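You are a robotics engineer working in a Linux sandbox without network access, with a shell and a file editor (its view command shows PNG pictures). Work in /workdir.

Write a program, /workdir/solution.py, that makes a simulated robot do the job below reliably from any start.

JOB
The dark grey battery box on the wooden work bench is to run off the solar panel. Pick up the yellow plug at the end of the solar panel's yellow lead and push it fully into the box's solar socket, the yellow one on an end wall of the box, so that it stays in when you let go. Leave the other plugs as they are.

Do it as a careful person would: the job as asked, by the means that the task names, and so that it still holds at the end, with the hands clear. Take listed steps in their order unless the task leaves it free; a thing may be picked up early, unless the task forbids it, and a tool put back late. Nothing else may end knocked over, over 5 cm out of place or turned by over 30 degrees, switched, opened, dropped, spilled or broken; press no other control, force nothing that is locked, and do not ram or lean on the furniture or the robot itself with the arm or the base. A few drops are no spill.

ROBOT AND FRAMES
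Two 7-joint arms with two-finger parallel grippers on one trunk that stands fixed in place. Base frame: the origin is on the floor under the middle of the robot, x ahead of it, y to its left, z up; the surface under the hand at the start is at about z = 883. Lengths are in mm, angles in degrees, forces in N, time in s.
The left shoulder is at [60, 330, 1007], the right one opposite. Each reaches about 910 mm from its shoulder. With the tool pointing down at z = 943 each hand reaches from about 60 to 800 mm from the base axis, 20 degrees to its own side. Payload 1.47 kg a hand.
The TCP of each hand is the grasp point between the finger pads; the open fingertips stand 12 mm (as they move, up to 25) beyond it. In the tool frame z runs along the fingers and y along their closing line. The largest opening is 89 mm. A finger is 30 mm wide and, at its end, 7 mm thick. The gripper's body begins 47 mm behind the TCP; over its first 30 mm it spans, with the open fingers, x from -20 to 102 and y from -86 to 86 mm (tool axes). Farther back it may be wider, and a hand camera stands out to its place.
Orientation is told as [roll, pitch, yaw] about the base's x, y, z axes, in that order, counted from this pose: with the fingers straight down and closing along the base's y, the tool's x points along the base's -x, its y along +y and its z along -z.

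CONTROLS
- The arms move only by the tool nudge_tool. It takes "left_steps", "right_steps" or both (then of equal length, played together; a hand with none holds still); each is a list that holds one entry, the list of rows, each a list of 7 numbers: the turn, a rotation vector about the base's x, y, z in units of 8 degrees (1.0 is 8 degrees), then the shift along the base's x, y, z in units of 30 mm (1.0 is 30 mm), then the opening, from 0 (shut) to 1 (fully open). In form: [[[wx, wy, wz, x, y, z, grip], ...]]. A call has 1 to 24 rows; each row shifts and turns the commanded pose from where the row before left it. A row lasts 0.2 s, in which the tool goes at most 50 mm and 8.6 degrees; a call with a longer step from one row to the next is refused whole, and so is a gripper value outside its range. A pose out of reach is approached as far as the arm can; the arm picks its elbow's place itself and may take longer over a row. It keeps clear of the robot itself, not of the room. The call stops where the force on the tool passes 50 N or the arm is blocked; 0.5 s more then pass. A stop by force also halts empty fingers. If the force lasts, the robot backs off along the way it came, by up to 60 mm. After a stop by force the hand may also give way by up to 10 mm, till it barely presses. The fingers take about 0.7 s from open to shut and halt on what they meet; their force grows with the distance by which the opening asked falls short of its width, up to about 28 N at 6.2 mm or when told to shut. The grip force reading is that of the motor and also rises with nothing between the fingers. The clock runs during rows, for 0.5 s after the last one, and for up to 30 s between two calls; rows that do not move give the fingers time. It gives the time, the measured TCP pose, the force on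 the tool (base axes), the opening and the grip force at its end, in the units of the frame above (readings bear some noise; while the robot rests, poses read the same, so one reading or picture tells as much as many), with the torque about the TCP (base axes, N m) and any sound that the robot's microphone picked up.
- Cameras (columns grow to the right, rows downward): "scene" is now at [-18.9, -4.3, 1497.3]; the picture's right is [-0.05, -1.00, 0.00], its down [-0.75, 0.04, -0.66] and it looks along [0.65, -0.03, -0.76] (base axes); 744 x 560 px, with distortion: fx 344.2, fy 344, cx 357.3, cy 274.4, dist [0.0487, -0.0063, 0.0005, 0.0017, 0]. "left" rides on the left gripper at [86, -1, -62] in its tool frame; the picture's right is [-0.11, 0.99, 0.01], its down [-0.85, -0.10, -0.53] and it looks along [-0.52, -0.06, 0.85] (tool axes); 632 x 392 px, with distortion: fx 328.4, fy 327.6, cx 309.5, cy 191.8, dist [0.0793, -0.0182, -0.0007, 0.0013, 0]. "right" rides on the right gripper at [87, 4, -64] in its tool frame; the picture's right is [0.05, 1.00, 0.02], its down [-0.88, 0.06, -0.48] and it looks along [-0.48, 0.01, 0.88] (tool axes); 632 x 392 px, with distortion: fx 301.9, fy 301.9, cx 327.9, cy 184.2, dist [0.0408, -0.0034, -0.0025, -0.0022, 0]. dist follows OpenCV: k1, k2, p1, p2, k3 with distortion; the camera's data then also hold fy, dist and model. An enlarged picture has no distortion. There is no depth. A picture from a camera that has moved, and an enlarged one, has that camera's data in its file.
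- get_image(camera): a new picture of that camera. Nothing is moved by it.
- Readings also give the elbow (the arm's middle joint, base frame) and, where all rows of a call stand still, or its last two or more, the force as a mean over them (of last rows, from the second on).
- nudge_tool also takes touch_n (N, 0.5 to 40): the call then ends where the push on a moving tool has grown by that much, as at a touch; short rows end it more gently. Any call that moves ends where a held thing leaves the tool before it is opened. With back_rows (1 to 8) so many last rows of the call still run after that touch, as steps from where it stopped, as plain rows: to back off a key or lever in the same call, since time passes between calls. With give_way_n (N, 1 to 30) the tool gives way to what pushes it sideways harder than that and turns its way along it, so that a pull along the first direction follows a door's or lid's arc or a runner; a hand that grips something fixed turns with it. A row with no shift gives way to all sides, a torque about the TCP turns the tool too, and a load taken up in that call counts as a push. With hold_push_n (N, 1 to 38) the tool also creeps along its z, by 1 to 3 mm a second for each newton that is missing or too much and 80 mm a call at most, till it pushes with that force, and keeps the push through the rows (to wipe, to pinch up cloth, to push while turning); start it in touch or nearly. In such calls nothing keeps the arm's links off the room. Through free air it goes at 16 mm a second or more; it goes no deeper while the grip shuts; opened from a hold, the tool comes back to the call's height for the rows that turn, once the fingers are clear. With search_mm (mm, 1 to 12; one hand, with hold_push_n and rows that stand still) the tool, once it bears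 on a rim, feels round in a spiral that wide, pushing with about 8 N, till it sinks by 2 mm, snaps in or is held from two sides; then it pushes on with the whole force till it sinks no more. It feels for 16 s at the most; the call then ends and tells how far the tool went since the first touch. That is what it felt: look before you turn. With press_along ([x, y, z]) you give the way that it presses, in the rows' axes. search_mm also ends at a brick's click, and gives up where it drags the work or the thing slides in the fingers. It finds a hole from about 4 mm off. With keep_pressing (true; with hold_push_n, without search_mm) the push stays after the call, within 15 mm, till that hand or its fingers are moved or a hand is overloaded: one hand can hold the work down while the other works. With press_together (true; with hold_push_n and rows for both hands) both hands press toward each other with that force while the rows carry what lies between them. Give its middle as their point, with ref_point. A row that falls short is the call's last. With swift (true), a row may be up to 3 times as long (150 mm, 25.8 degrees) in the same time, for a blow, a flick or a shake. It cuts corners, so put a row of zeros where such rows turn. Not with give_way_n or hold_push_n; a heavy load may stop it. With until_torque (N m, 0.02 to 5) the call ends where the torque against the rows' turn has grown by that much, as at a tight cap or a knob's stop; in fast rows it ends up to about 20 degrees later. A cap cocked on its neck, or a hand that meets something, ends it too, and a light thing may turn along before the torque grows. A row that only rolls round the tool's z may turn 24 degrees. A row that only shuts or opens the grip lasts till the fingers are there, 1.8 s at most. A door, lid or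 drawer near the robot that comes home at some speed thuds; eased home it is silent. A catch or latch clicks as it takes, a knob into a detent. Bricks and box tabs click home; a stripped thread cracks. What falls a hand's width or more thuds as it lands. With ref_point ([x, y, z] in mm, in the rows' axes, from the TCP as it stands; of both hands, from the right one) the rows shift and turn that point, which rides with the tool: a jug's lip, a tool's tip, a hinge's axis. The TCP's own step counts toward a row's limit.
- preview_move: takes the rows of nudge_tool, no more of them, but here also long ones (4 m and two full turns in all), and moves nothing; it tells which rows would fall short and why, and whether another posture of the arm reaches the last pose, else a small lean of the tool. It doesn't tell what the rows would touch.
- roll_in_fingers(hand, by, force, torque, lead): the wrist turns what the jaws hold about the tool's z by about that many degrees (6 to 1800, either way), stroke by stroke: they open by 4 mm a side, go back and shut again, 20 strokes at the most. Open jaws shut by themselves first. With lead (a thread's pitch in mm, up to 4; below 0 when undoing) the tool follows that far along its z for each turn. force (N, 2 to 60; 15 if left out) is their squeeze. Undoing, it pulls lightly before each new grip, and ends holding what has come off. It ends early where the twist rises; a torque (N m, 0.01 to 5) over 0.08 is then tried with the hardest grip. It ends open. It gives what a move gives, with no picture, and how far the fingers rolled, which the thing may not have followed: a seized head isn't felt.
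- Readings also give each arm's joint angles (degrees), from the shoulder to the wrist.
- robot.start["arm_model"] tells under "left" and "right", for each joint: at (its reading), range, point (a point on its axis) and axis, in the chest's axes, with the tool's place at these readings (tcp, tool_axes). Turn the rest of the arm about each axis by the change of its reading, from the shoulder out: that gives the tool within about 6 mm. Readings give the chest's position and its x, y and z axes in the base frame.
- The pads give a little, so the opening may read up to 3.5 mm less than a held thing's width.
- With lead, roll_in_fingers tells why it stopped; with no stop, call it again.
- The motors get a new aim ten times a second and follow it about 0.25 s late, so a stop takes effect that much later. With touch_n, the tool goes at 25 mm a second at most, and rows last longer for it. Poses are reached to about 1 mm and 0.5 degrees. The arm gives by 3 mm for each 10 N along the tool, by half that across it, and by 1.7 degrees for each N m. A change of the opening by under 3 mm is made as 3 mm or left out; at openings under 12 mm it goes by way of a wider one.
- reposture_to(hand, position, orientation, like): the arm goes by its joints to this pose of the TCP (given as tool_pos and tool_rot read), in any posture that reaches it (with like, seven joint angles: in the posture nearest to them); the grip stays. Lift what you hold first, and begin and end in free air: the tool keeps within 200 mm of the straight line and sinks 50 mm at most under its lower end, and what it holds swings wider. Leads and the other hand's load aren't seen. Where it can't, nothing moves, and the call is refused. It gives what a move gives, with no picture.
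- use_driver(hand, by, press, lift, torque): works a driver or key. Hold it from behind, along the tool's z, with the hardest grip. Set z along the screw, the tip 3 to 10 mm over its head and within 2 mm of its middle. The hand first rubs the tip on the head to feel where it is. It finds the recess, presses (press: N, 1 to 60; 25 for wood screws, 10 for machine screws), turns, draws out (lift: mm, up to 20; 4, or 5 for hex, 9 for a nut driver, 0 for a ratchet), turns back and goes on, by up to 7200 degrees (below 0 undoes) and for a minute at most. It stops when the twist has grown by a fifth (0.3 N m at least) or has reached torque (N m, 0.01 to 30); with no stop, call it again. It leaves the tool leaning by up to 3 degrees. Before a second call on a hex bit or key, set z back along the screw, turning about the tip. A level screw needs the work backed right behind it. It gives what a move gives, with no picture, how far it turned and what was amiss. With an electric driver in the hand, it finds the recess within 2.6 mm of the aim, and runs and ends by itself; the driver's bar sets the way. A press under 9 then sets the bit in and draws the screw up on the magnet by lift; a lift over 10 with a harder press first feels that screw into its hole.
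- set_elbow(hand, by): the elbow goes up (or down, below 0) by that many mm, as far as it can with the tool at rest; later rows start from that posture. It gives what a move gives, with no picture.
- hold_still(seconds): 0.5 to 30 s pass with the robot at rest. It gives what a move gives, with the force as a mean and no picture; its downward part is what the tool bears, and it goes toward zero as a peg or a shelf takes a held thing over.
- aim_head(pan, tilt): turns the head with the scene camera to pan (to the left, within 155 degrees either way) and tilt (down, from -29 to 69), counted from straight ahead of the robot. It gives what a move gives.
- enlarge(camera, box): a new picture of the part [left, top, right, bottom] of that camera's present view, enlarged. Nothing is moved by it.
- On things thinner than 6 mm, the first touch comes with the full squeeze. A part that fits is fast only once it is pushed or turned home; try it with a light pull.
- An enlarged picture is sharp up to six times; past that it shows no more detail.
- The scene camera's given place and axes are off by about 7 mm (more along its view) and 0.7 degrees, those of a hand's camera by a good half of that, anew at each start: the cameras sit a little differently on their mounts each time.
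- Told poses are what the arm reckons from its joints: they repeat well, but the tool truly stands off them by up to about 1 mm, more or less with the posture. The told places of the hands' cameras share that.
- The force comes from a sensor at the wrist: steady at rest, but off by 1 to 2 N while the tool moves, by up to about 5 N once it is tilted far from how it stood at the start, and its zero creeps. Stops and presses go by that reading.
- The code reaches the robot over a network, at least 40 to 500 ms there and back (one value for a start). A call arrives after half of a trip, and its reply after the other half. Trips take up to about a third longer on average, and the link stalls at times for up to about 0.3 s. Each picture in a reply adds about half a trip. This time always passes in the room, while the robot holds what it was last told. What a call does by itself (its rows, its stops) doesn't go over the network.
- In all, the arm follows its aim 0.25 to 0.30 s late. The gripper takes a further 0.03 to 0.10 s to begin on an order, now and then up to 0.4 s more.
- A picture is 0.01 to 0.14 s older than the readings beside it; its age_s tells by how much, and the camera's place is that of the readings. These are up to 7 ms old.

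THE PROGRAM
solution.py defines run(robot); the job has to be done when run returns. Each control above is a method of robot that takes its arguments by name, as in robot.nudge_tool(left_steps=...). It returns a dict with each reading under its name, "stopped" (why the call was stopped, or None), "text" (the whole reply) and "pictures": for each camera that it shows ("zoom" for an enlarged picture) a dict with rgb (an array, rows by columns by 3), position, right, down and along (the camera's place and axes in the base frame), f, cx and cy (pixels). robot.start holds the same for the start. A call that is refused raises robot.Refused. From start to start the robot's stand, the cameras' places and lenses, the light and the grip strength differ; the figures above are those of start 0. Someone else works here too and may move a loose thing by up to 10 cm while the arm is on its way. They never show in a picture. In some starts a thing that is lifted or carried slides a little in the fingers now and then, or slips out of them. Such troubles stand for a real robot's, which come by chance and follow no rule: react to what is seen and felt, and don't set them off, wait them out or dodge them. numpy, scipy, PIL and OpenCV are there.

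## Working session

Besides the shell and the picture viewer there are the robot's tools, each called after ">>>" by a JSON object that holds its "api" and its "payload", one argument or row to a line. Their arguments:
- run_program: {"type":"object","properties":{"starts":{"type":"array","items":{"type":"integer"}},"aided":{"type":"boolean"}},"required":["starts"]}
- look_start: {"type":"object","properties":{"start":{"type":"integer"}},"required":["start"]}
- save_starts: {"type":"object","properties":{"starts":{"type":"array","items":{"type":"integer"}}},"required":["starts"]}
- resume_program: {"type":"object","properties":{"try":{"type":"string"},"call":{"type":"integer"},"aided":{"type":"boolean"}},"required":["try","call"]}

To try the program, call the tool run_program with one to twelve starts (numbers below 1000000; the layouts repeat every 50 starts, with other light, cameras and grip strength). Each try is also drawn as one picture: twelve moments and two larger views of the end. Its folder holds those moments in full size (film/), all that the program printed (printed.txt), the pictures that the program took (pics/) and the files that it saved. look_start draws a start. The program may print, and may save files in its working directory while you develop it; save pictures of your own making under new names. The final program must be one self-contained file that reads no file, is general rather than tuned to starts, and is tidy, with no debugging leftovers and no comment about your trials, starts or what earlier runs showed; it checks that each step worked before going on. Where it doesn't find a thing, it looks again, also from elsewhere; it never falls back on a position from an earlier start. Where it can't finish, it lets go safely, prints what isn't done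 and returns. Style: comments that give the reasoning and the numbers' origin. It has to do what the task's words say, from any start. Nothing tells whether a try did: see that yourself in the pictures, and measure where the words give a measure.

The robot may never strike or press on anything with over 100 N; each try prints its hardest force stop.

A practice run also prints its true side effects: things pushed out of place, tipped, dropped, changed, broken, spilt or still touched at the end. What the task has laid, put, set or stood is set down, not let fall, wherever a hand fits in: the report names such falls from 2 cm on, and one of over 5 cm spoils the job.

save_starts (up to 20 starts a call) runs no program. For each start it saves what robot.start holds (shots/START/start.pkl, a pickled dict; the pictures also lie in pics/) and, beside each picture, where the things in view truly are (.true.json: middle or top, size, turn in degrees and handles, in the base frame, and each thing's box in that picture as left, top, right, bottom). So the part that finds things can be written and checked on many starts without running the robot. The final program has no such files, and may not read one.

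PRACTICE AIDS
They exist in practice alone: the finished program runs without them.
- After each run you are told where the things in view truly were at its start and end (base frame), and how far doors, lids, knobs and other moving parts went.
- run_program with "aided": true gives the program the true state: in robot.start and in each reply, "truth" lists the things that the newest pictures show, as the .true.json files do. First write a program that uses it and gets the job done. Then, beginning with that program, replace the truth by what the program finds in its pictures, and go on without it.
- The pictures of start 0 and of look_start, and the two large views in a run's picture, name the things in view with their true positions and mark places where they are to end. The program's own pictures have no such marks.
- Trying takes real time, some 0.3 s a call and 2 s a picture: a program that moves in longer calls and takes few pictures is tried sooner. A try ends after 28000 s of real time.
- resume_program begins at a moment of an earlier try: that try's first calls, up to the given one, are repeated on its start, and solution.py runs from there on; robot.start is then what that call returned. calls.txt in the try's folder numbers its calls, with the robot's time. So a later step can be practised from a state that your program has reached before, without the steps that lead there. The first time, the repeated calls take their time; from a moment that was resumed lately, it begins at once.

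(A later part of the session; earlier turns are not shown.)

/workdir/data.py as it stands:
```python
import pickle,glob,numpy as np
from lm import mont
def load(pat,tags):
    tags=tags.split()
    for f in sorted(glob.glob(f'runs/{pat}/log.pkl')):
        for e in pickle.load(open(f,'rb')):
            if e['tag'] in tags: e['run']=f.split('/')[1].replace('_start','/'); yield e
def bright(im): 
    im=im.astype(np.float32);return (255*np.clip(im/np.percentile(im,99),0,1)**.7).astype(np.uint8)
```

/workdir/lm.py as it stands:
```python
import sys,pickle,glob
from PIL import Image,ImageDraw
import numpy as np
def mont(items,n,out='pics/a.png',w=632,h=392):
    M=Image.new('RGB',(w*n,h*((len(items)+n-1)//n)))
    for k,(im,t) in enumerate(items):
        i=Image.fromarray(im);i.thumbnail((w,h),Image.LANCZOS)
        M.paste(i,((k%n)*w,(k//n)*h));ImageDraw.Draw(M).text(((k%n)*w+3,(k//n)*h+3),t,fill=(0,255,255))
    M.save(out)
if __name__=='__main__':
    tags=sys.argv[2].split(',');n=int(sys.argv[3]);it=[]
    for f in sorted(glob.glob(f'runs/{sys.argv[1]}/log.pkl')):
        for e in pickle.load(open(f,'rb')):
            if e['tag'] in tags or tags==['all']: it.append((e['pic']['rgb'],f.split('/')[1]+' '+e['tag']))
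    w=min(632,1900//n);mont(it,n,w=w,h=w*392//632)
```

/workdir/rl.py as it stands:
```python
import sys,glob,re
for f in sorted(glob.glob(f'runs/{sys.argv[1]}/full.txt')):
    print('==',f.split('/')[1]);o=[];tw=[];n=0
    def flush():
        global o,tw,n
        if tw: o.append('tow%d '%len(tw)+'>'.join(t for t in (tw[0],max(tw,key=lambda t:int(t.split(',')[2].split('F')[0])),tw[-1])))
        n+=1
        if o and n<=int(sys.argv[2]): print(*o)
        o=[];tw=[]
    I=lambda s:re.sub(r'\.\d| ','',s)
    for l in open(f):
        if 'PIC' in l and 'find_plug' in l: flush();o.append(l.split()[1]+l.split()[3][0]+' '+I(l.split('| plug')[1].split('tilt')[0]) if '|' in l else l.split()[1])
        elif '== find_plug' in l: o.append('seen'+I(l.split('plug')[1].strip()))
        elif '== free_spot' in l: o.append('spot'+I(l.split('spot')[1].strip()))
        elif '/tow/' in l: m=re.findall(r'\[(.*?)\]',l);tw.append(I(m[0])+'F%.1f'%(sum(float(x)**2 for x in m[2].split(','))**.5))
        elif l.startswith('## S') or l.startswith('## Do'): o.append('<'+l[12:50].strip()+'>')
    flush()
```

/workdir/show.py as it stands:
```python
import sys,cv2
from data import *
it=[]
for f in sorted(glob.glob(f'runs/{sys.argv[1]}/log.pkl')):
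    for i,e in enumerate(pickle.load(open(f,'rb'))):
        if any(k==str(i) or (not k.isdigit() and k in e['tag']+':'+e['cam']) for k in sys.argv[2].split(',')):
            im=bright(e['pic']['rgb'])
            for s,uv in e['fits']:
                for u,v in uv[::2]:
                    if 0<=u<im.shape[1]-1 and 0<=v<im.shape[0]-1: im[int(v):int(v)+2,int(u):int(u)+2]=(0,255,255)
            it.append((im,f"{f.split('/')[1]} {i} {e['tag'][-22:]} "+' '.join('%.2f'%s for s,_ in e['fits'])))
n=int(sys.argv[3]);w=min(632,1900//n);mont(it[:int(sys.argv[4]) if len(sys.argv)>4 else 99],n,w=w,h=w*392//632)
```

```bash
cd /workdir && sed -n 420,760p main.py
```

```text
        """Go straight to a pose through free air."""
        shift = pos - self.pos
        rotation = np.zeros(3)
        if rot is not None:
            rotation = np.degrees(Rotation.from_matrix(rot @ self.rot.T).as_rotvec())
        rows = int(max(np.linalg.norm(shift) / step, np.linalg.norm(rotation) / 7.5)) + 1
        stopped = self.nudge(shift, rotation, rows, **options)
        if stopped:
            raise Setback(stopped)

    def travel(self, pos, rot, **options):
        """Move, noting the way back. The arm lets its elbow sag toward the bench
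        as the upper arm (joint 3) rolls, so the elbow is raised again."""
        self.trail.append((self.pos, self.rot))
        self.move(pos, rot, **options)
        self.raise_elbow()

    def raise_elbow(self):
        if abs(self.read("joint angles")[2]) > 10:
            self.link.do("set_elbow", hand=self.name, by=200)

    def retrace(self, keep=0):
        """Go back the way the hand came, till so many poses are left of it."""
        while len(self.trail) > keep:
            self.step_back()

    def step_back(self, **options):
        self.move(*self.trail[-1], **options)
        self.trail.pop()
        self.raise_elbow()

    def settle(self, pos, rot=None, within=0.6):
        """Move, then take up the 1 mm by which the arm may miss."""
        self.move(pos, rot, step=15)
        for _ in range(5):
            if abs(pos - self.pos).max() < within:
                return
            self.nudge(0.7 * (pos - self.pos))
        if np.linalg.norm(pos - self.pos) > 2.5:
            raise Setback(f"the {self.name} hand does not get to its place")

    def feel(self, shift, force, step=1.5):
        """Creep on until something is touched. Tells whether it was."""
        return bool(self.nudge(shift, rows=int(np.linalg.norm(shift) / step) + 1, touch_n=force))

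    def tare(self):
        """Note the sensor's zero, which changes with the hand's tilt."""
        self.nudge(rows=3)
        self.unloaded = self.read("mean force")

    def grip(self, opening):
        self.asked_opening = opening
        self.nudge()

    def look(self, point, half_width):
        """An enlarged picture that shows so many mm to either side of a point."""
        seen = self.camera_axes @ ((point - self.pos) @ self.rot - self.camera_place - self.camera_error)
        slope = seen[:2] / seen[2]
        stretch = 1 + self.lens["dist"][0] * slope @ slope
        middle = self.lens["f"] * slope * stretch + [self.lens["cx"], self.lens["cy"]]
        return self.link.enlarge(self.name, middle, half_width * self.lens["f"] / seen[2],
                                 self.rot @ self.camera_error)

    def calibrate(self):
        """The camera's told place is off by several mm, and the hole forgives only
        one. Where the hand's own fingers appear tells where the camera really is."""
        middle = np.array([8, 0, 16.0])
        guess = self.pos + self.rot @ middle
        view = self.look(guess, 46)
        outline = (finger_outline(self.read("opening")) - middle) @ self.rot.T
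        score, place, _ = fit(view, lambda yaw, eye: outline, guess, 13, 26)
        if score > 0.8:
            self.camera_error += (guess - place) @ self.rot
        return score > 0.8


# ----------------------------------------------------------------- the job

class Job:
    def __init__(self, robot):
        self.link = Link(robot)
        self.left, self.right = Hand(self.link, "left"), Hand(self.link, "right")
        self.ready = False
        self.socket = self.box = None   # middle of the socket's face; the box's axes
        self.scene_error = np.zeros(3)
        self.viewpoint = 0              # from which the plug is looked for
        self.tip = self.lean = None     # of the held plug, in the left tool's axes
        self.over_bench = 0             # length of the left trail above the grasp
        self.beside_box = 0             # and its length before the socket
        self.pressing = False           # the right hand bears on the lid
        self.in_socket = False          # the plug is in far enough to stay by itself
        self.push_limit = MAX_PUSH      # lowered once the plug has snapped in
        self.hemmed_in = 0              # times the fingers did not get down beside it

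    @property
    def out(self):
        return self.box[:, 1]

    @property
    def bench(self):
        return self.socket[2] - SOCKET_HEIGHT

    # ---- getting ready and getting clear

    def get_ready(self):
        """Calibrate each camera with the hand tipped back, so that bare bench is
        behind its fingers, then park the hands out of the head's sight."""
        for hand, side, park in ((self.right, -1, (np.array([330, -330, 1200]), attitude(0))),
                                 (self.left, 1, (np.array([330, 280, 1150]), attitude(20)))):
            for y, lean in ((170, -22), (230, -30), (130, -10)):
                hand.move(np.array([330, side * y, 1150]), attitude(0, lean))
                if hand.calibrate():
                    break
            else:
                raise Setback(f"the {hand.name} camera does not show the fingers")
            hand.move(*park)
            hand.raise_elbow()
        self.ready = True

    def lift_off_box(self):
        """Under the push the arm's aim lies some 35 mm inside the lid, so the hand
        only rises once that has been taken back."""
        if self.pressing:
            self.right.nudge(85 * Z, rows=8)
            self.pressing = False

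    def get_clear(self):
        """Take both hands back to their parking places the way they came. A plug
        still in the fingers is set down where it was picked up."""
        if self.left.holding and self.in_socket:
            self.let_go()
        if self.left.holding:
            self.left.retrace(keep=self.over_bench)
            self.set_down()
        self.left.asked_opening = NARROW
        self.left.retrace()
        self.lift_off_box()
        self.right.retrace()

    def set_down(self):
        hand = self.left
        above = hand.pos
        hand.move(np.append(above[:2], self.bench + FINGERTIP + 14), step=15)
        hand.feel(-20 * Z, 3)
        hand.grip(NARROW)
        hand.move(np.append(above[:2], self.bench + FINGERTIP + HOVER))

    # ---- finding the socket

    def survey(self, pan=0, tilt=42):
        """The head's view of the work; the tilt aims 660 mm ahead on the bench."""
        self.link.do("aim_head", pan=pan, tilt=tilt)
        lens = self.link.robot.start["pictures"]["scene"]
        return self.link.enlarge("scene", np.array([lens["cx"], lens["cy"]]), 0.46 * lens["f"],
                                 self.scene_error)

    @staticmethod
    def sight_socket(hand, guess, out, depth):
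        """The socket's face and axis as a hand's camera sees them, or None. Its
        white and black neighbours have the same shape, so the colour must suit too."""
        view = hand.look(guess - 5 * out, 36)
        score, face, axis = fit_round(view, SOCKET, guess, out, 7, depth, span(18, 3))
        core = face + grid(span(6, 3), [-1, -4], span(6, 3)) @ [np.cross(axis, Z), axis, Z]
        if score > 0.6 and view.yellowness(core)[0] > YELLOW:
            return face, axis
        return None

    def search_socket(self, hand, guess, out, depth):
        """The same from a guess that may be a hand's width off."""
        for blob in socket_blobs(hand.look(guess, 130), guess[2])[:3]:
            found = self.sight_socket(hand, blob + 5 * out, out, depth)
            if found:
                return found
        return None

    def take_socket(self, face, out):
        self.socket, self.box = face, turn(Z, heading(out) - 90)

    def find_socket(self):
        """The head points out yellow blobs; the left hand goes to look at them."""
        for pan, tilt in ((0, 42), (-18, 38), (18, 38)):
            view = self.survey(pan, tilt)
            for blob in socket_blobs(view, ROUGH_BENCH + SOCKET_HEIGHT)[:3]:
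                if np.linalg.norm(blob - LEFT_SHOULDER) > 1020:     # far out of reach
                    continue
                # From over the open bench, aslant, so that face and flank both show.
                for stand in ([-110, 130, 110], [-90, 90, 130]):
                    self.left.travel(blob + stand, attitude(0, 25))
                    found = self.search_socket(self.left, blob, Y, 45)
                    self.left.retrace()
                    if found:
                        self.take_socket(*found)
                        self.calibrate_head(view)
                        return
        raise Setback("the yellow socket is not to be seen")

    def calibrate_head(self, view):
        """The errors of the head's camera put things 1 to 4 cm out of place. The
        socket, once it is measured from close by, tells by how much."""
        middle = self.socket - 5 * self.out
        for blob in socket_blobs(view, middle[2]):
            if np.linalg.norm(middle - blob) < 60:
                self.scene_error += middle - blob
                return

    # ---- picking the plug up

    def view_from_hand(self, stand):
        self.left.travel(self.socket + stand, attitude(5, 10))
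        view = self.left.look(self.left.pos - 250 * Z, 400)
        self.left.retrace()
        return view

    def find_plug(self):
        """Look with the head, else with the left hand from high up. A viewpoint is
        kept until it shows no plug, or one that isn't there."""
        viewpoints = [(self.survey, 0, 42), (self.survey, 14, 46), (self.view_from_hand, [-230, 150, 190]),
                      (self.survey, -12, 38), (self.view_from_hand, [-130, 70, 190])]
        for _ in viewpoints:
            look, *aim = viewpoints[self.viewpoint % len(viewpoints)]
            view = look(*aim)
            bench = BenchMap(view, self.bench)
            found = bench.find_plug(view.at_height(view.project(self.socket), bench.z))
            if found:
                return (bench, *found)
            self.viewpoint += 1
        raise Setback("the yellow plug is not to be seen")

    def open_ground(self, place, margin=0):
        """Whether the left hand gets there from above, at any yaw, without its
        body or camera (up to 115 mm out) meeting the box."""
        local = ((place - self.socket) @ self.box)[:2]
        from_box = np.linalg.norm(local - np.clip(local, *BOX_FOOTPRINT))
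        from_shoulder = np.linalg.norm((place - LEFT_SHOULDER)[:2])
        return from_box > 120 + margin and 330 < from_shoulder < REACH - margin

    @staticmethod
    def wrist_yaw(place, yaw):
        """A tool yaw as seen from the shoulder. The last joint's stop lies at 0,
        and it has to be cleared on the same side as at the socket."""
        return (yaw - heading(place - LEFT_SHOULDER)) % 360

    def hover(self, pos, yaw, lean):
        """From the parking place to above a grasp, turning away from the stop."""
        here = heading(-self.left.rot[:, 0])
        there = heading(pos - LEFT_SHOULDER) + self.wrist_yaw(pos, yaw)
        if abs(there - here) > 120:
            self.left.travel((self.left.pos + pos) / 2, attitude((here + there) / 2))
        self.left.travel(pos, attitude(yaw, lean))
        self.over_bench = len(self.left.trail)
        self.left.trail.append((self.left.pos, self.left.rot))

    def sight_plug(self, tip, axis, within, yaws):
        view = self.left.look(tip - PLUG_LENGTH / 2 * axis, 40 + 1.8 * within)
        score, tip, axis = fit_round(view, PLUG, tip, axis, within, 6, yaws)
        if score < 0.55 or view.yellowness(tip - np.outer(range(12, 44, 3), axis))[0] < YELLOW:
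            self.viewpoint += 1
            raise Setback("the plug is no longer where it was seen")
        # The bench's height tells the distance better than the plug's size does.
        half = PLUG_LENGTH / 2 * axis
        return view.at_height(view.project(tip - half), self.bench + PLUG_RADIUS) + half, axis

    def sight_lead(self, place, along):
        view = self.left.look(place, 60)
        strips = place + span(14, 0.5)[:, None, None] * np.cross(Z, along) + span(6, 2)[:, None] * along
        yellower = view.yellowness(strips)
        yellower -= np.median(yellower)
        if yellower.max() < 0.1:
            self.viewpoint += 1
            raise Setback("the lead is no longer where it was seen")
        return strips[yellower > 0.7 * yellower.max()].mean((0, 1))

    def close_on(self, pos, rot, widths):
        """Set the fingertips on the bench and shut them on something this wide."""
        hand = self.left
        hand.settle(pos + 9 * Z, rot)
        if not hand.feel(-15 * Z, 3, step=1):
            raise Setback("the fingers do not feel the bench")
        if hand.pos[2] < pos[2] + 3.5:          # else they stand on a lead, 4 to 5 mm thick
            hand.grip(0)
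            if widths[0] < hand.read("opening") < widths[1]:
                self.hemmed_in = 0
                return
            hand.grip(NARROW)
        self.hemmed_in += 1
        raise Setback("the fingers did not get a proper hold")

    @staticmethod
    def grasp_pose(tip, axis):
        """The plug points away from the camera and its front stands out of the
        pads. The lower, rear corner of the pads is on the bench."""
        rot = attitude(heading(axis), LEAN)
        pos = tip - (BARREL + PROUD) * axis - rot @ [-PAD_HALF_WIDTH, 0, FINGERTIP]
        pos[2] = tip[2] - PLUG_RADIUS - (rot @ [PAD_HALF_WIDTH, 0, FINGERTIP])[2]
        return pos, rot

    def grasp_plug(self, tip, axis):
        hand = self.left
        self.hover(self.grasp_pose(tip, axis)[0] + HOVER * Z, heading(axis), LEAN)
        tip, axis = self.sight_plug(tip, axis, 18, span(12, 3))
        pos, rot = self.grasp_pose(tip, axis)
        hand.move(pos + 22 * Z, rot, step=20)
        tip, axis = self.sight_plug(tip, axis, 4, span(3, 3))
        self.close_on(*self.grasp_pose(tip, axis), ON_BODY)
        self.tip = (tip - hand.pos) @ hand.rot * [1, 0, 1]      # the pads centre it
        self.lean = LEAN

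    def free_spot(self, bench, tip, axis, length):
        """Where to take a hold that lies this length behind the tip, so that the
        plug has room round it, and the heading that the plug then has."""
        room, middle = bench.room(tip, axis), tip - PLUG_LENGTH / 2 * axis
        ticks = np.arange(0, bench.SIZE, 15)
        spots = []
        for place in grid(ticks + bench.CORNER[0], ticks + bench.CORNER[1], [bench.z]):
            if not self.open_ground(place, margin=40):
                continue
            # Keep out from under the right arm, but no farther off than that needs.
            astray = max(abs((place - self.socket) @ self.out - 210) - 50, 0)
            if length < PLUG_LENGTH:
                # A turn to suit the wrist only lasts if the lead is drawn round after it.
                ways, draw = heading(place - LEFT_SHOULDER) + np.array([65, 90, 115]), 50
            else:
                ways, draw = [heading(middle - place)], -50     # on its lead it just trails
            for way in ways:
                target = place - (length - PLUG_LENGTH / 2) * level(way)
                patch = place + grid(span(28, 4), span(20, 4), [0]) @ turn(Z, way).T
                # In mm of way; a mm less room round the patch weighs as much as 10.
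                cost = (np.linalg.norm(place - middle - draw * level(way)) + 5 * astray
                        - 10 * min(bench.read(room, patch).min(), 35)
                        + 500 * bench.read(bench.yellow, patch).mean())
                spots.append((not self.open_ground(target), cost, target, way))
        return min(spots, key=lambda spot: spot[:2])[2:]

    def tow(self, way):
        """Go along a way of (x, y, z, yaw) for as long as the lead stays slack. The
        panel slides at 2 N, which the sensor only tells at rest: hence the stages."""
        hand = self.left
        for a, b in zip(way, way[1:]):
            for stage in np.linspace(a, b, int(np.linalg.norm(b - a) / 20) + 2)[1:]:
                hand.move(stage[:3], attitude(stage[3]), step=12)
                if np.linalg.norm(hand.read("contact_force") - hand.unloaded) > 1.5:
```

```bash
cd /workdir && sed -n 760,1070p main.py
```

```text
                if np.linalg.norm(hand.read("contact_force") - hand.unloaded) > 1.5:
                    return

    def shift_plug(self, bench, tip, axis):
        """Lay the plug where it can be picked up, when it points the wrong way for
        the wrist, lies against another lead or is out of reach. It is taken by
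        its body or else by the nearest free piece of its lead."""
        hand = self.left
        holds = [(length, place, along) for length, place, along in bench.holds(tip, axis)
                 if self.open_ground(place) and bench.pads_fit(place, along)]
        if not holds:
            self.viewpoint += 1
            raise Setback("neither the plug nor its lead can be got at")
        length, place, along = holds[3 * self.hemmed_in % len(holds)]    # elsewhere after a miss
        by_body = length < PLUG_LENGTH
        target, way = self.free_spot(bench, tip, axis, length)
        swing = np.clip((way - heading(along) + 180) % 360 - 180, -150, 150)
        # The pads work either way round: take the way that suits the wrist.
        yaw = min((heading(along), heading(along) + 180),
                  key=lambda yaw: abs(self.wrist_yaw(place, yaw) + swing / 2 - 170))
        down = self.bench + FINGERTIP
        self.hover(np.append(place[:2], down + HOVER), yaw, 0)
        hand.tare()
        if by_body:
            tip, true_axis = self.sight_plug(tip, axis, 18, span(12, 3))
            place, yaw = tip - length * true_axis, yaw + heading(true_axis) - heading(axis)
        else:
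            place = self.sight_lead(place, along)
        self.close_on(np.append(place[:2], down), attitude(yaw), ON_BODY if by_body else ON_LEAD)
        # High enough for what trails behind to ride over the other leads.
        height = down + np.clip(0.5 * length, 15, HOVER)
        self.tow(np.array([[*place[:2], down, yaw], [*place[:2], height, yaw],
                           [*target[:2], height, yaw + swing]]))
        self.set_down()
        hand.retrace()

    def pick_up(self):
        for _ in range(5):
            bench, tip, axis = self.find_plug()
            place = self.grasp_pose(tip, axis)[0]
            if (not self.hemmed_in and self.open_ground(place) and bench.pads_fit(place, axis)
                    and 18 < self.wrist_yaw(place, heading(axis)) < 190):
                self.grasp_plug(tip, axis)
                return
            print("Laying the plug where it can be picked up.")
            self.shift_plug(bench, tip, axis)
        raise Setback("the plug does not come to lie free")

    # ---- holding the box

    def hold_box(self):
        """Press on the lid with a corner of the shut fingers. The hand is rolled so
        that its camera hangs over the socket and its body stays out of the way."""
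        hand = self.right
        rot = attitude(10, 45) @ turn(Z, 130)
        corner = rot @ [-PAD_HALF_WIDTH, -7, FINGERTIP]
        hand.asked_opening = 0
        hand.travel(np.array([430, -300, 1200]), attitude(-70))
        # A last look, from far enough out for the lid's edge not to hide the socket.
        hand.travel(self.socket + self.box @ (LID_SPOT + [-60, 20, 70]) - corner, rot)
        found = (self.sight_socket(hand, self.socket, self.out, 5)
                 or self.search_socket(hand, self.socket, self.out, 5))
        if not found:
            self.box = None
            raise Setback("the box is no longer where it was seen")
        self.take_socket(np.append(found[0][:2], self.socket[2]), found[1])
        contact = self.socket + self.box @ LID_SPOT - corner
        hand.travel(contact + 15 * Z, rot)
        self.pressing = True
        if not hand.feel(-28 * Z, 4, step=3):
            raise Setback("the right hand does not feel the lid")
        # The loaded arm creeps forward; pressing a little backward evens that out.
        # Pressing a little toward the plug braces the box against the push.
        hand.nudge(rows=6, hold_push_n=HOLD_FORCE, press_along=[-0.1, 0.15, -1], keep_pressing=True)
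        if hand.read("contact_force")[2] < 0.6 * HOLD_FORCE:
            raise Setback("the right hand does not bear on the lid")

    # ---- plugging in

    def plug_pose(self, offset, rot=None):
        """The left tool's pose that puts the plug's tip at an offset from the hole,
        in the box's axes. Unless told otherwise, the plug is in line with the hole
        and the hand lies over by 80 degrees, which keeps its wrist off the bench."""
        if rot is None:
            rot = self.box @ turn(Y, -80) @ attitude(-90, self.lean)
        return self.socket + self.box @ offset - rot @ self.tip, rot

    def tip_offset(self):
        return (self.left.pos + self.left.rot @ self.tip - self.socket) @ self.box

    def carry(self):
        """First tip the hand forward, then roll it over, still turned a little to
        the left: so the wrist never straightens, where the arm would swing about."""
        hand = self.left
        hand.step_back(step=20)
        lying = self.plug_pose(np.zeros(3))[1]
        for offset, rot in (([-160, 130, 50], attitude(20, 35)),
                            ([-110, 92, 50], turn(Z, 25) @ lying @ turn(Z, -40)),
                            ([-10, 42, 45], lying)):
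            self.check_hold()
            hand.travel(*self.plug_pose(offset, rot))
        self.beside_box = len(hand.trail)

    def check_hold(self):
        if self.left.read("opening") < ON_BODY[0]:
            raise Setback("the plug has slipped out")

    def sight_held_plug(self, behind, above):
        """Measure how the plug sits now, as it may slide and pivot between the pads.
        Each camera alone leaves this open, so one pose has to suit both."""
        pos, rot = self.left.pos, self.left.rot

        def scorer(tip, lean):
            front, axis = pos + rot @ tip, rot @ turn(Y, lean) @ -X
            whole = round_outline(PLUG, axis, behind.eye - front)
            nose = round_outline(PLUG, axis, above.eye - front, step=0.4)
            nose = nose[nose[:, 0] @ axis > -BARREL - 3.5]      # the pad hides the rest
            collar = grid([-BARREL - 1, -BARREL - 2], span(4.5, 1.5)) @ [axis, np.cross(Z, axis)]

            def score(shifts, sigma, pivot=0):
                places = front + np.atleast_2d(shifts) @ rot.T
                twist = turn(rot[:, 1], pivot).T
                colour = np.clip(above.yellowness(places[:, None] + collar) - 0.3, 0, 0.2)
                return (behind.match(whole @ twist, places, sigma) + above.match(nose @ twist, places, sigma)
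                        + (sigma == COARSE) * 2.5 * colour)
            return score

        shifts = grid(span(8, 0.5), [0], span(8, 0.5))
        found = []
        for lean in self.lean + span(15, 2.5):
            scores = scorer(self.tip, lean)(shifts, COARSE)
            found.append((scores.max(), self.tip + shifts[scores.argmax()], lean))
        quality, tip, lean = max(found, key=lambda entry: entry[0])
        for sigma in (COARSE, FINE):
            score = scorer(tip, lean)
            quality, x = climb(lambda x: score(0.25 * x[:3], sigma, x[3])[0], 4)
            tip, lean = tip + 0.25 * x[:3], lean + x[3]
        # Leaning less, the hand would meet the wall; more, the wrist straightens.
        if quality < 0.8 or not -2 < lean < 18 or tip[2] > FINGERTIP + 6:
            raise Setback("the plug has slid too far in the fingers")
        self.tip, self.lean = tip, lean

    def take_aim(self):
        """Measure hole and plug in the same pictures, so that what errors the cameras
        still have drop out. From 12 mm off the ring shows between the fingers."""
        hand = self.left
        # The ring lies near the picture's lower edge; the later stands bring it up.
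        for stand, enough in (([0, 12, 0], 1.1), ([-3, 12, 0], 0.9), ([-3, 9, 0], 0.6)):
            hand.move(*self.plug_pose(stand), step=12)
            self.check_hold()
            behind = hand.look(hand.pos + hand.rot @ [-12, 0, 22], 48)
            above = self.right.look(self.socket + 10 * self.out, 46)
            ring_score, ring, _ = fit_round(behind, RING, self.socket, self.out, 7, 8)
            score, face, out = fit_round(above, SOCKET, self.socket, self.out, 8, 8, span(3, 1.5))
            if ring_score > enough and score > 0.6:
                break
        else:
            raise Setback("the socket does not show clearly beside the plug")
        # The hole is where the left sight line comes closest to the right one.
        sights = np.array([ring - behind.eye, above.eye - face]).T
        hole = ring + np.linalg.lstsq(sights, face - ring, rcond=None)[0][0] * sights[:, 0]
        self.take_socket(hole, out)
        self.right.camera_error += (hole - face) @ self.right.rot
        above.eye += hole - face
        self.sight_held_plug(behind, above)

    def enter(self):
        """Push the barrel into the hole, whose mouth guides it from 1.3 mm off.
        Sliding round on the face would roll the plug out of the fingers, so a miss
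        is drawn back and aimed anew, at last a little to one side or another."""
        hand = self.left
        hand.trail.append((hand.pos, hand.rot))
        for x, z in ((0, 0), (0, 0), (-1.2, 0), (0, 1.2), (0, -1.2), (1.2, 0)):
            self.take_aim()
            hand.trail.append((hand.pos, hand.rot))
            hand.settle(*self.plug_pose([x, 2, z]), within=0.4)
            hand.tare()
            hand.feel(self.box @ [-1, -9, 0], 5)
            self.push()
            if self.in_socket:
                return
            hand.step_back(step=6)
        raise Setback("the barrel does not find the hole")

    def load(self):
        return (self.left.read("contact_force") - self.left.unloaded) @ self.box

    def push(self):
        """Push in short steps until the plug snaps in, and a little more to seat it.
        The loaded arm gives way along the wall by a third of each step, which would
        jam the barrel; so each step takes that back, gives way to side force and
        steers back into line."""
        start, hardest, snapped = self.tip_offset(), 0, False
        deepest = -BARREL - PROUD       # any farther, and it is the box that moves
        for _ in range(40):
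            self.check_hold()
            force, offset = self.load(), self.tip_offset()
            hardest = max(hardest, force[1])
            if "snap" in str(self.link.readings.get("heard")):
                snapped, self.push_limit, deepest = True, hardest + 3, offset[1] - PROUD
            # At 12 N the tip reads 2.5 mm deep or more in the hole, 1 mm on the face.
            missed = force[1] > 12 and offset[1] > -1.9
            if missed or force[1] > self.push_limit or offset[1] < deepest:
                break
            step = 0.25 * force - 0.4 * (offset - start / 2) - 0.7 * X
            step[1] = -2
            if self.left.nudge(self.box @ step):
                break
        self.ease_off()
        self.in_socket = self.in_socket or snapped or (not missed and self.resists_pull())

    def ease_off(self):
        """Take the load off the arm, so that nothing springs when the fingers open."""
        for _ in range(6):
            force = self.load()
            if abs(force).max() < 2:
                return
            self.left.nudge(self.box @ [0.25 * force[0] + 0.2 * force[1], 0.6 * force[1], 0.25 * force[2]])

    def resists_pull(self):
        """Pull with 1.5 to 3 N, well under the 5 N that the loosest plug takes."""
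        start = self.tip_offset()[1]
        for _ in range(10):
            self.left.nudge(self.box @ [0.35, 1, 0])
            if self.load()[1] < -1.5:
                self.left.nudge(self.box @ [-0.7, -2, 0])
                return True
            if self.tip_offset()[1] > start + 2.5:
                break
        return False

    def let_go(self):
        """Open, and draw the fingers off the plug along their own length. The way in
        is now taken by the plug, so the way out leads on along the wall and up."""
        hand = self.left
        hand.grip(NARROW + 2)
        off = hand.pos - 42 * hand.rot[:, 2] + 3 * self.out
        hand.trail[self.beside_box:] = [(off + self.box @ [-30, 15, 35], hand.rot)]
        hand.move(off, step=10)

    def gap_left(self):
        """How much of the barrel still shows, seen from above with the hand off."""
        view = self.right.look(self.socket + 12 * self.out, 50)
        score, face, out = fit_round(view, SOCKET[2:], self.socket, self.out, 12, 6, span(6, 2))
        if score < 0.5:
            raise Setback("the socket does not show clearly")
        self.take_socket(np.append(face[:2], self.socket[2]), out)
        gaps = np.arange(-1, BARREL, 0.1)
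        body = round_outline(PLUG[2:], -out, view.eye - face + BARREL * out)
        shifts = grid(span(0.6, 0.15), gaps - BARREL) @ [np.cross(out, Z), out]
        scores = view.match(body, face + shifts, FINE).reshape(-1, len(gaps)).max(0)
        # Shape and colour add up to 0.9 or more on a plug, to 0.5 at most on wood.
        if scores.max() + view.yellowness(face + np.outer(range(10, 30, 2), out))[0] < 0.72:
            self.in_socket, self.push_limit = False, MAX_PUSH
            raise Setback("the plug has not stayed in the socket")
        return gaps[scores.argmax()]

    def release(self):
        """Let go and look. If the plug slid back in the fingers before it was home,
        take it anew where it stands and push on."""
        hand = self.left
        for enough in (HOME_GAP / 2, HOME_GAP, HOME_GAP):       # in doubt, push once more
            self.let_go()
            gap = self.gap_left()
            if gap < enough:
                return
            self.tip[0] = -PAD_HALF_WIDTH - PROUD - BARREL
            hand.settle(*self.plug_pose([0, gap - BARREL, 0]))
            hand.grip(0)
            self.push_limit = min(self.push_limit + 3, MAX_PUSH)
            self.push()
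        self.let_go()

    def attempt(self):
        """One go at the whole job. Tells whether the plug is fully home."""
        if not self.ready:
            self.get_ready()
        self.get_clear()
        if self.box is None:
            self.find_socket()
        self.pick_up()
        self.hold_box()
        self.carry()
        self.enter()
        self.release()
        self.left.retrace(keep=self.over_bench + 1)
        self.lift_off_box()
        home = self.gap_left() < HOME_GAP       # now with no hand on anything
        self.right.retrace(keep=1)
        return home


def run(robot):
    job = Job(robot)
    for _ in range(15):
        try:
            home = job.attempt()
        except Setback as setback:
            print(f"Setback: {setback}.")
            if job.in_socket:
                break
        else:
            print("Done: the yellow plug is home in the solar socket." if home else
                  "Not done: the yellow plug is in the solar socket, but not fully.")
            return
    try:
        job.get_clear()
    except Setback as setback:
        print(f"The hands could not be taken back: {setback}.")
    print("Not checked: the yellow plug is in the solar socket, but may not be home." if job.in_socket else
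          "Not done: the yellow plug is not in the solar socket.")
```

```bash
cd /workdir && cat t14.py; cat mk.sh; cat hack.py; cat dev.py; ls
```

```text
import pickle,sys
from main import *
from lm import mont
it=[]
for r,i in (('027_start3',5),('027_start3',7),('027_start3',9),('027_start20',5),('027_start20',11),('026_start27',9),('026_start27',11),('026_start28',9),('021_start19',5),('021_start21',5)):
    e=pickle.load(open(f'runs/{r}/log.pkl','rb'))[i];v=View(e['pic'],e['corr']);j=Job.__new__(Job);j.socket,j.box=e['socket'],e['box']
    b=BenchMap(v,j.bench);tip,axis=b.find_plug(v.at_height(v.project(j.socket),b.z))
    H=[h for h in b.holds(tip,axis) if j.open_ground(h[1]) and b.pads_fit(*h[1:])];L,pl,al=H[3 if i==7 else 0]
    t,way=j.free_spot(b,tip,axis,L);tk=np.arange(700)
    im=sample(v.rgb,v.project(grid(tk+300,tk-350,[b.z])).reshape(700,700,2)).astype(np.uint8);im[b.room(tip,axis)==0]//=2
    sp=t+(L-22)*level(way);cv2.line(im,b.pixel(pl),b.pixel(t),(0,0,255),2);cv2.arrowedLine(im,b.pixel(sp-22*level(way)),b.pixel(sp+22*level(way)),(0,160,0),3)
    it.append((np.ascontiguousarray(im[560:40:-1,699:179:-1]),f'{r} {i} L{L}'))
mont(it,5,w=340,h=340)
cat main.py dev.py > solution.py; python -m pyflakes main.py 2>/dev/null; python -c "import solution"

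# ======== dev fault injection: drop the plug in front of the socket, once
_ta=Job.take_aim;ONCE=[1]
def ta(s):
    if ONCE:
        ONCE.pop();s.left.move(*s.plug_pose([0,12,0]),step=12);s.left.grip(30);s.left.move(s.left.pos-20*s.left.rot[:,2]);s.left.grip(0)
    return _ta(s)
Job.take_aim=ta


# ======== dev logging
import pickle, builtins, time, traceback
TXT=[];LOG=[];T={};JOB=[];KEY=[]
def r1(v,n=1): return np.round(np.array(v,float),n).tolist()
def log(*a): TXT.append(' '.join(str(x) for x in a))
def print(*a): log('##',*a);KEY.append(' '.join(str(x) for x in a)[:110])
def tsock():
    t=T['battery box solar socket'];return np.array(t['centre'])+turn(Z,t['yaw'])@[0,6,0],t['yaw']
def tstate():
    if 'solar panel plug' not in T or 'battery box solar socket' not in T: return ''
    p=T['solar panel plug'];S,by=tsock();L=JOB[0].left;P=np.array(p['centre'])
    return f"| plug {r1(P,0)} hd {p['yaw']+90} tilt {p['tilt']} inhand {r1((P-L.pos)@L.rot)} relsock {r1((P-S)@turn(Z,by))} sock {r1(S,0)} {by}"
def where(): return '/'.join(f.name for f in traceback.extract_stack()[:-2] if f.name not in('w','run','_run','do','nudge','attempt','look','enlarge') and f.filename==where.__code__.co_filename)
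_do=Link.do
def do(self,control,**k):
    r=_do(self,control,**k)
    for t in r.get('truth') or []: T[t['name']]=t
    if control=='enlarge':
        j=JOB[0];LOG.append(dict(tag=where(),cam=k['camera'],pic=r['pictures']['zoom'],L=(j.left.pos,j.left.rot),R=(j.right.pos,j.right.rot),op=(j.left.read('opening'),j.right.read('opening')),T=dict(T),
            corr=j.scene_error.copy() if k['camera']=='scene' else getattr(j,k['camera']).rot@getattr(j,k['camera']).camera_error,socket=j.socket,box=j.box,tip=j.tip,lean=j.lean,fits=[]))
        log('   PIC',len(LOG)-1,where(),k['camera'],tstate())
    elif 'left_tool_pos' in r and control!='aim_head':
        h=k.get('hand') or ('left' if 'left_steps' in k else 'right');g=lambda n:r[h+'_'+n]
        log(NC[0],where(),h[0],r['t'],g('tool_pos'),g('tool_rot'),'F',g('contact_force'),'o',g('opening'),g('finger_force'),'q',[int(x) for x in g('joint angles')],(r['stopped'] or '')[:100],r.get('heard',''))
    NC[0]+=1
    return r
NC=[1]
Link.do=do
_fit=fit
def fit(view,outline_at,*a):
    t0=time.process_time();o=_fit(view,outline_at,*a);log('     fit %.2f'%o[0],r1(o[1]),'moved',r1(o[1]-a[0]),'yaw %.1f'%o[2],'%.1fs'%(time.process_time()-t0))
    uv=view.project(outline_at(o[2],view.eye-o[1])[:,0]+o[1])
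    for e in LOG[-2:]:
        if e['pic']['f']==view.f: e['fits'].append((o[0],uv))
    return o
def wrap(name,after):
    f=getattr(Job,name)
    def w(self,*a):
        o=f(self,*a);log('  ==',name,after(self,o,a));return o
    setattr(Job,name,w)
wrap('take_socket',lambda s,o,a:(r1(s.socket),r1(heading(s.out)-90),'err',r1(s.socket-tsock()[0]) if T else ''))
wrap('find_plug',lambda s,o,a:(r1(o[1]-22.5*o[2]),r1(heading(o[2]))))
wrap('sight_plug',lambda s,o,a:(r1(o[0]-22.5*o[1]),r1(heading(o[1]))))
wrap('free_spot',lambda s,o,a:(r1(o[0]),r1(o[1])))
def held(s,o,a):
    fr,ax=s.left.pos+s.left.rot@s.tip,s.left.rot@turn(Y,s.lean)@-X
    for v,e in zip(a,LOG[-2:]): e['fits'].append((0,v.project(round_outline(PLUG,ax,v.eye-fr)[:,0]+fr)))
    return r1(s.tip),r1(s.lean),'centre rel sock',r1((fr-22.5*ax-s.socket)@s.box)
wrap('sight_held_plug',held)
wrap('tip_offset',lambda s,o,a:r1(o))
wrap('load',lambda s,o,a:(r1(o),'right',r1(s.right.read('contact_force'))))
wrap('gap_left',lambda s,o,a:(KEY.append('gap %.1f'%o),r1(o)))
wrap('resists_pull',lambda s,o,a:o)
_climb=climb
def climb(s,c):
    o=_climb(s,c)
    if 'sight_held_plug' in where(): log('     held quality %.2f'%o[0])
    return o
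_init=Job.__init__
def init(s,r):
    JOB[:]=[s];_init(s,r)
    for t in r.start.get('truth') or []: T[t['name']]=t
Job.__init__=init
_run=run
def run(robot):
    try: _run(robot)
    except Exception: log(traceback.format_exc());KEY.append(traceback.format_exc()[-500:])
    finally:
        pickle.dump(LOG,open('log.pkl','wb'));open('full.txt','w').write('\n'.join(TXT));builtins.print('\n'.join(KEY[-14:]))
aided.py
data.py
dev.py
e1.py
ed.py
ex.py
fc.pkl
fp.pkl
hack.py
hack2.py
kin.py
lib.py
lm.py
main.py
main0.py
main_021.py
mk.sh
mont.py
pics
rl.py
runs
shots
show.py
sm.py
solution.py
start0
summ.py
t1.py
t10.py
t11.py
t12.py
t13.py
t14.py
t2.py
t3.py
t4.py
t5.py
t6.py
t7.py
t8.py
t9.py
vis0.py
```

```bash
cd /workdir && sh mk.sh && cat hack.py >> solution.py && python -c "import solution"
```

```text
(no output)
```

>>> {"api": "run_program", "payload": {
  "starts": [27,28,3,12],
  "aided": true
}}

```text
start 27: the program ran to its end; ended at 327 s after 203 calls; force stops 0; side effects: none; picture: runs/028_start27/film.png
truly, at the start (base frame, mm): solar panel plug middle [526.0, 29.0, 888.0], turned -69.0 degrees; battery box solar socket middle [781.0, -176.0, 950.0], turned -1.0 degrees; modem plug middle [516.0, -263.0, 888.0], turned -1.0 degrees; work light plug middle [548.0, -158.0, 888.0], turned 160.0 degrees; red charger plug middle [604.0, -157.0, 888.0], turned 175.0 degrees; solar panel lead middle [576.0, 61.0, 885.0]; fan plug middle [570.0, -381.0, 888.0], turned 155.0 degrees; battery box switch middle [674.0, -339.0, 985.0], turned to -13.0 degrees (shut -13.0, open 13.0); water glass middle [609.0, 334.0, 932.0], turned -96.0 degrees; battery box lid middle [741.0, -311.0, 1040.0], turned to -0.0 degrees (shut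 0.0, open 112.0)
truly, at the end (base frame, mm): solar panel plug middle [781.0, -156.0, 950.0], turned 179.0 degrees; battery box solar socket middle [781.0, -176.0, 950.0], turned -1.0 degrees; solar panel lead middle [671.0, 2.0, 896.0]; work light lead middle [677.0, -53.0, 885.0]; red charger plug middle [604.0, -157.0, 888.0], turned 175.0 degrees; work light plug middle [547.0, -158.0, 888.0], turned 161.0 degrees; red charger lead middle [786.0, -133.0, 885.0]; modem plug middle [516.0, -263.0, 888.0], turned -1.0 degrees; battery box middle [739.0, -314.0, 955.0], turned -91.0 degrees; battery box switch middle [674.0, -339.0, 985.0], turned to -13.0 degrees (shut -13.0, open 13.0); battery box lid middle [741.0, -311.0, 1040.0], turned to -0.0 degrees (shut 0.0, open 112.0); battery box handle middle [763.0, -311.0, 1053.0], turned to -0.0 degrees (shut 0.0, open 90.0); work light switch middle [902.0, -64.0, 910.0], turned to -13.0 degrees (shut -13.0, open 13.0); work light middle [917.0, -64.0, 972.0], turned -91.0 degrees; fan plug middle [570.0, -381.0, 888.0], turned 155.0 degrees; solar panel middle [822.0, 198.0, 891.0], turned -91.0 degrees
truly, parts that move: battery box switch turns from -13 (shut) to 13 (open) degrees: -13 at the start, -13 to -13 on the way, -13 at the end; battery box lid turns from 0 (shut) to 112 (open) degrees: -0 at the start, -0 to -0 on the way, -0 at the end; battery box handle turns from 0 (shut) to 90 (open) degrees: -0 at the start, -0 to -0 on the way, -0 at the end; work light switch turns from -13 (shut) to 13 (open) degrees: -13 at the start, -13 to -13 on the way, -13 at the end; test lamp switch turns from -13 (shut) to 13 (open) degrees: -13 at the start, -13 to -13 on the way, -13 at the end
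Setback: the plug has slipped out.
Laying the plug where it can be picked up.
Laying the plug where it can be picked up.
Laying the plug where it can be picked up.
gap -0.1
gap -0.1
Done: the yellow plug is home in the solar socket.

start 28: the program ran to its end; ended at 501 s after 274 calls; force stops 0; side effects: none; picture: runs/028_start28/film.png
truly, at the start (base frame, mm): solar panel plug middle [528.0, 68.0, 886.0], turned -79.0 degrees; battery box solar socket middle [815.0, -94.0, 948.0], turned 6.0 degrees; solar panel lead middle [607.0, 148.0, 883.0]; work light plug middle [579.0, -71.0, 886.0], turned 163.0 degrees; modem plug middle [534.0, -183.0, 886.0], turned -32.0 degrees
truly, at the end (base frame, mm): solar panel plug middle [813.0, -74.0, 948.0], turned 4.0 degrees; battery box solar socket middle [815.0, -94.0, 948.0], turned 6.0 degrees; solar panel lead middle [686.0, 70.0, 893.0]; work light plug middle [579.0, -72.0, 886.0], turned 162.0 degrees; work light lead middle [705.0, 28.0, 883.0]; red charger plug middle [646.0, -84.0, 886.0], turned -142.0 degrees; red charger lead middle [794.0, -52.0, 883.0]; modem plug middle [534.0, -183.0, 886.0], turned -32.0 degrees; battery box middle [791.0, -236.0, 953.0], turned -84.0 degrees; battery box switch middle [730.0, -268.0, 983.0], turned to -13.0 degrees (shut -13.0, open 13.0); battery box lid middle [792.0, -233.0, 1038.0], turned to -0.0 degrees (shut 0.0, open 112.0); battery box handle middle [814.0, -230.0, 1051.0], turned to -0.0 degrees (shut 0.0, open 90.0); work light switch middle [922.0, 32.0, 908.0], turned to -13.0 degrees (shut -13.0, open 13.0); work light middle [937.0, 34.0, 970.0], turned -84.0 degrees; fan plug middle [622.0, -306.0, 886.0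], turned -167.0 degrees; solar panel middle [810.0, 282.0, 889.0], turned -84.0 degrees
truly, parts that move: battery box switch turns from -13 (shut) to 13 (open) degrees: -13 at the start, -13 to -13 on the way, -13 at the end; work light switch turns from -13 (shut) to 13 (open) degrees: -13 at the start, -13 to -13 on the way, -13 at the end; test lamp switch turns from -13 (shut) to 13 (open) degrees: -13 at the start, -13 to -13 on the way, -13 at the end; battery box lid turns from 0 (shut) to 112 (open) degrees: -0 at the start, -0 to -0 on the way, -0 at the end; battery box handle turns from 0 (shut) to 90 (open) degrees: -0 at the start, -0 to -0 on the way, -0 at the end
Setback: stopped in row 5 (left hand): the held thing left the tool; the commanded pose is now the measured on
Setback: stopped in row 4 (left hand): the held thing left the tool; the commanded pose is now the measured on
Setback: the plug has slipped out.
Laying the plug where it can be picked up.
Laying the plug where it can be picked up.
Laying the plug where it can be picked up.
Setback: stopped in row 4 (left hand): the held thing left the tool; the commanded pose is now the measured on
gap -0.1
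gap -0.1
Done: the yellow plug is home in the solar socket.

start 3: the program ran to its end; ended at 350 s after 221 calls; force stops 0; side effects: none; picture: runs/028_start3/film.png
truly, at the start (base frame, mm): solar panel plug middle [559.0, -63.0, 890.0], turned -87.0 degrees; battery box solar socket middle [730.0, -239.0, 952.0], turned -6.0 degrees; solar panel lead middle [572.0, 20.0, 887.0]; modem plug middle [424.0, -310.0, 890.0], turned -5.0 degrees; work light plug middle [456.0, -148.0, 890.0], turned 141.0 degrees; water glass middle [634.0, 280.0, 934.0], turned -68.0 degrees; battery box switch middle [610.0, -392.0, 987.0], turned to -13.0 degrees (shut -13.0, open 13.0); battery box lid middle [678.0, -371.0, 1042.0], turned to -0.0 degrees (shut 0.0, open 112.0); red charger plug middle [584.0, -230.0, 890.0], turned -141.0 degrees; battery box handle middle [700.0, -372.0, 1055.0], turned to -0.0 degrees (shut 0.0, open 90.0)
truly, at the end (base frame, mm): solar panel plug middle [732.0, -220.0, 952.0], turned -10.0 degrees; battery box solar socket middle [730.0, -239.0, 952.0], turned -6.0 degrees; solar panel lead middle [630.0, -59.0, 897.0]; work light lead middle [636.0, -112.0, 887.0]; work light plug middle [453.0, -149.0, 890.0], turned 144.0 degrees; red charger plug middle [584.0, -230.0, 890.0], turned -141.0 degrees; red charger lead middle [735.0, -202.0, 887.0]; battery box middle [676.0, -374.0, 957.0], turned -96.0 degrees; modem plug middle [424.0, -310.0, 890.0], turned -5.0 degrees; battery box switch middle [610.0, -392.0, 987.0], turned to -13.0 degrees (shut -13.0, open 13.0); battery box lid middle [678.0, -370.0, 1042.0], turned to -0.0 degrees (shut 0.0, open 112.0); battery box handle middle [701.0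, -372.0, 1055.0], turned to -0.0 degrees (shut 0.0, open 90.0); work light middle [875.0, -140.0, 974.0], turned -96.0 degrees; fan plug middle [503.0, -432.0, 890.0], turned 165.0 degrees; solar panel middle [802.0, 131.0, 893.0], turned -97.0 degrees; fan lead middle [587.0, -449.0, 887.0]
truly, parts that move: battery box switch turns from -13 (shut) to 13 (open) degrees: -13 at the start, -13 to -13 on the way, -13 at the end; battery box lid turns from 0 (shut) to 112 (open) degrees: -0 at the start, -0 to -0 on the way, -0 at the end; battery box handle turns from 0 (shut) to 90 (open) degrees: -0 at the start, -0 to -0 on the way, -0 at the end; battery box latch turns from 0 (shut) to 80 (open) degrees: -0 at the start, -0 to -0 on the way, -0 at the end; work light switch turns from -13 (shut) to 13 (open) degrees: -13 at the start, -13 to -13 on the way, -13 at the end; test lamp switch turns from -13 (shut) to 13 (open) degrees: -13 at the start, -13 to -13 on the way, -13 at the end
Laying the plug where it can be picked up.
Setback: the fingers did not get a proper hold.
Laying the plug where it can be picked up.
Laying the plug where it can be picked up.
Setback: the plug has slipped out.
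Laying the plug where it can be picked up.
gap -0.3
gap -0.3
Done: the yellow plug is home in the solar socket.

start 12: the program ran to its end; ended at 363 s after 230 calls; force stops 0; side effects: none; picture: runs/028_start12/film.png
truly, at the start (base frame, mm): solar panel plug middle [538.0, 59.0, 884.0], turned -101.0 degrees; battery box solar socket middle [722.0, -123.0, 947.0], turned 3.0 degrees; work light plug middle [461.0, -55.0, 884.0], turned -143.0 degrees; modem plug middle [509.0, -194.0, 884.0], turned 62.0 degrees; battery box switch middle [626.0, -292.0, 982.0], turned to -13.0 degrees (shut -13.0, open 13.0); red charger plug middle [547.0, -116.0, 884.0], turned -142.0 degrees; battery box lid middle [691.0, -261.0, 1036.0], turned to -0.0 degrees (shut 0.0, open 112.0); test lamp head middle [737.0, 253.0, 1345.0], turned to -0.0 degrees (shut 0.0, open 75.0); battery box handle middle [713.0, -258.0, 1049.0], turned to -0.0 degrees (shut 0.0, open 90.0); solar panel lead middle [541.0, 156.0, 881.0]; water glass middle [496.0, 374.0, 929.0], turned -36.0 degrees; battery box middle [689.0, -264.0, 952.0], turned -87.0 degrees; work light lead middle [602.0, 13.0, 881.0]
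truly, at the end (base frame, mm): solar panel plug middle [721.0, -103.0, 946.0], turned -3.0 degrees; battery box solar socket middle [722.0, -123.0, 947.0], turned 2.0 degrees; work light plug middle [461.0, -55.0, 884.0], turned -143.0 degrees; work light lead middle [603.0, 16.0, 881.0]; red charger plug middle [547.0, -116.0, 884.0], turned -142.0 degrees; solar panel lead middle [622.0, 70.0, 892.0]; modem plug middle [509.0, -194.0, 884.0], turned 62.0 degrees; red charger lead middle [713.0, -93.0, 881.0]; battery box middle [689.0, -264.0, 952.0], turned -88.0 degrees; battery box switch middle [626.0, -292.0, 982.0], turned to -13.0 degrees (shut -13.0, open 13.0); battery box lid middle [691.0, -260.0, 1036.0], turned to -0.0 degrees (shut 0.0, open 112.0); battery box handle middle [713.0, -258.0, 1049.0], turned to -0.0 degrees (shut 0.0, open 90.0); work light switch middle [836.0, -3.0, 907.0], turned to -13.0 degrees (shut -13.0, open 13.0); work light middle [850.0, -2.0, 968.0], turned -87.0 degrees; solar panel middle [738.0, 253.0, 888.0], turned -87.0 degrees; fan plug middle [556.0, -414.0, 885.0], turned -127.0 degrees
truly, parts that move: battery box switch turns from -13 (shut) to 13 (open) degrees: -13 at the start, -13 to -13 on the way, -13 at the end; battery box lid turns from 0 (shut) to 112 (open) degrees: -0 at the start, -0 to -0 on the way, -0 at the end; test lamp head turns from 0 (shut) to 75 (open) degrees: -0 at the start, -0 to -0 on the way, -0 at the end; battery box handle turns from 0 (shut) to 90 (open) degrees: -0 at the start, -0 to -0 on the way, -0 at the end; work light switch turns from -13 (shut) to 13 (open) degrees: -13 at the start, -13 to -13 on the way, -13 at the end; test lamp switch turns from -13 (shut) to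 13 (open) degrees: -13 at the start, -13 to -13 on the way, -13 at the end
Setback: stopped in row 4 (left hand): the held thing left the tool; the commanded pose is now the measured on
Setback: the plug has slipped out.
Laying the plug where it can be picked up.
Laying the plug where it can be picked up.
Laying the plug where it can be picked up.
gap -0.1
gap -0.1
Done: the yellow plug is home in the solar socket.
```

```bash
cd /workdir && python rl.py '028*' 12 2>&1 | cut -c1-220 | head -70; python show.py '028*' survey 6 24
```

```text
== 028_start12
5s [538,59,884]hd-11 seen([536,56,882],-7) <stopped in row 4 (left hand): the held>
9s [535,64,884]hd0 seen([535,62,882],0) <the plug has slipped out.>
13s [747,-56,884]hd-28 seen([747,-59,882],-30) spot([483,298,882],-53) tow17 530,54,919F0.3>525,73,972F0.7>483,298,971F0.5
15s [593,84,884]hd-60 seen([585,80,882],-60) spot([445,117,882],-14) tow9 556,142,916F0.1>556,141,947F0.3>446,117,946F0.2
17s [509,90,884]hd-23 seen([507,87,882],-22) spot([510,132,882],91) tow8 509,90,917F0.5>509,90,917F0.5>510,131,917F0.4
19s [517,130,884]hd81 seen([512,129,882],82) <yellow plug is home in the solar sock>
== 028_start27
5s [526,29,888]hd21 seen([525,34,887],15) <the plug has slipped out.>
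9s [812,-92,888]hd-20 seen([816,-94,887],-22) spot([292,93,887],-19) tow15 592,-1,924F0.3>536,16,978F0.5>386,63,977F2.1
11s [591,-35,893]hd-15 seen([597,-32,887],-15) spot([428,50,887],-26) tow9 543,-17,926F0.2>543,-17,947F0.6>429,50,946F0.3
13s [477,29,888]hd-20 seen([475,34,887],-22) spot([465,87,887],83) tow8 478,29,922F0.4>478,29,922F0.4>465,87,921F0.4
15s [484,74,888]hd63 seen([481,80,887],60) <yellow plug is home in the solar sock>
== 028_start28
5s [528,68,886]hd11 seen([524,72,886],7) <stopped in row 5 (left hand): the held>
9s [621,23,886]hd8 seen([619,25,886],7) <stopped in row 4 (left hand): the held>
13s [620,28,886]hd13 seen([617,30,886],15) <the plug has slipped out.>
17s [830,-26,886]hd-38 seen([830,-30,886],-37) spot([266,63,886],-9) tow17 631,82,923F0.6>554,78,976F0.4>382,69,974F1.8
19s [607,72,886]hd0 seen([605,75,886],0) spot([641,200,886],-105) tow11 563,72,921F0.7>563,72,938F0.4>641,201,937F0.5
21s [632,160,886]hd258 seen([628,165,886],-97) spot([501,114,886],21) tow13 643,205,921F0.6>630,196,938F0.4>500,114,937F0.3
23s [544,135,886]hd30 seen([539,141,886],30) <stopped in row 4 (left hand): the held>
27s [585,138,886]hd18 seen([580,143,886],15) <yellow plug is home in the solar sock>
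== 028_start3
5s [559,-63,890]hd3 seen([565,-61,889],0) spot([541,16,889],81) <the fingers did not get a proper hold.>
7s [559,-63,890]hd3 seen([565,-61,889],0) spot([517,72,889],-69) tow10 500,-53,924F0.2>507,1,954F0.6>517,72,953F0.4
9s [558,32,890]hd-23 seen([563,32,889],-22) spot([526,11,889],55) tow6 559,32,923F0.4>545,24,924F0.6>526,11,923F0.4
11s [528,10,890]hd43 seen([532,13,889],37) <the plug has slipped out.>
15s [757,-185,890]hd-47 seen([763,-189,889],-45) spot([326,128,889],-36) tow19 589,-47,926F0.5>523,-3,980F0.3>343,117,979F3.3
17s [530,8,890]hd-18 seen([535,7,889],-15) <yellow plug is home in the solar sock>
```

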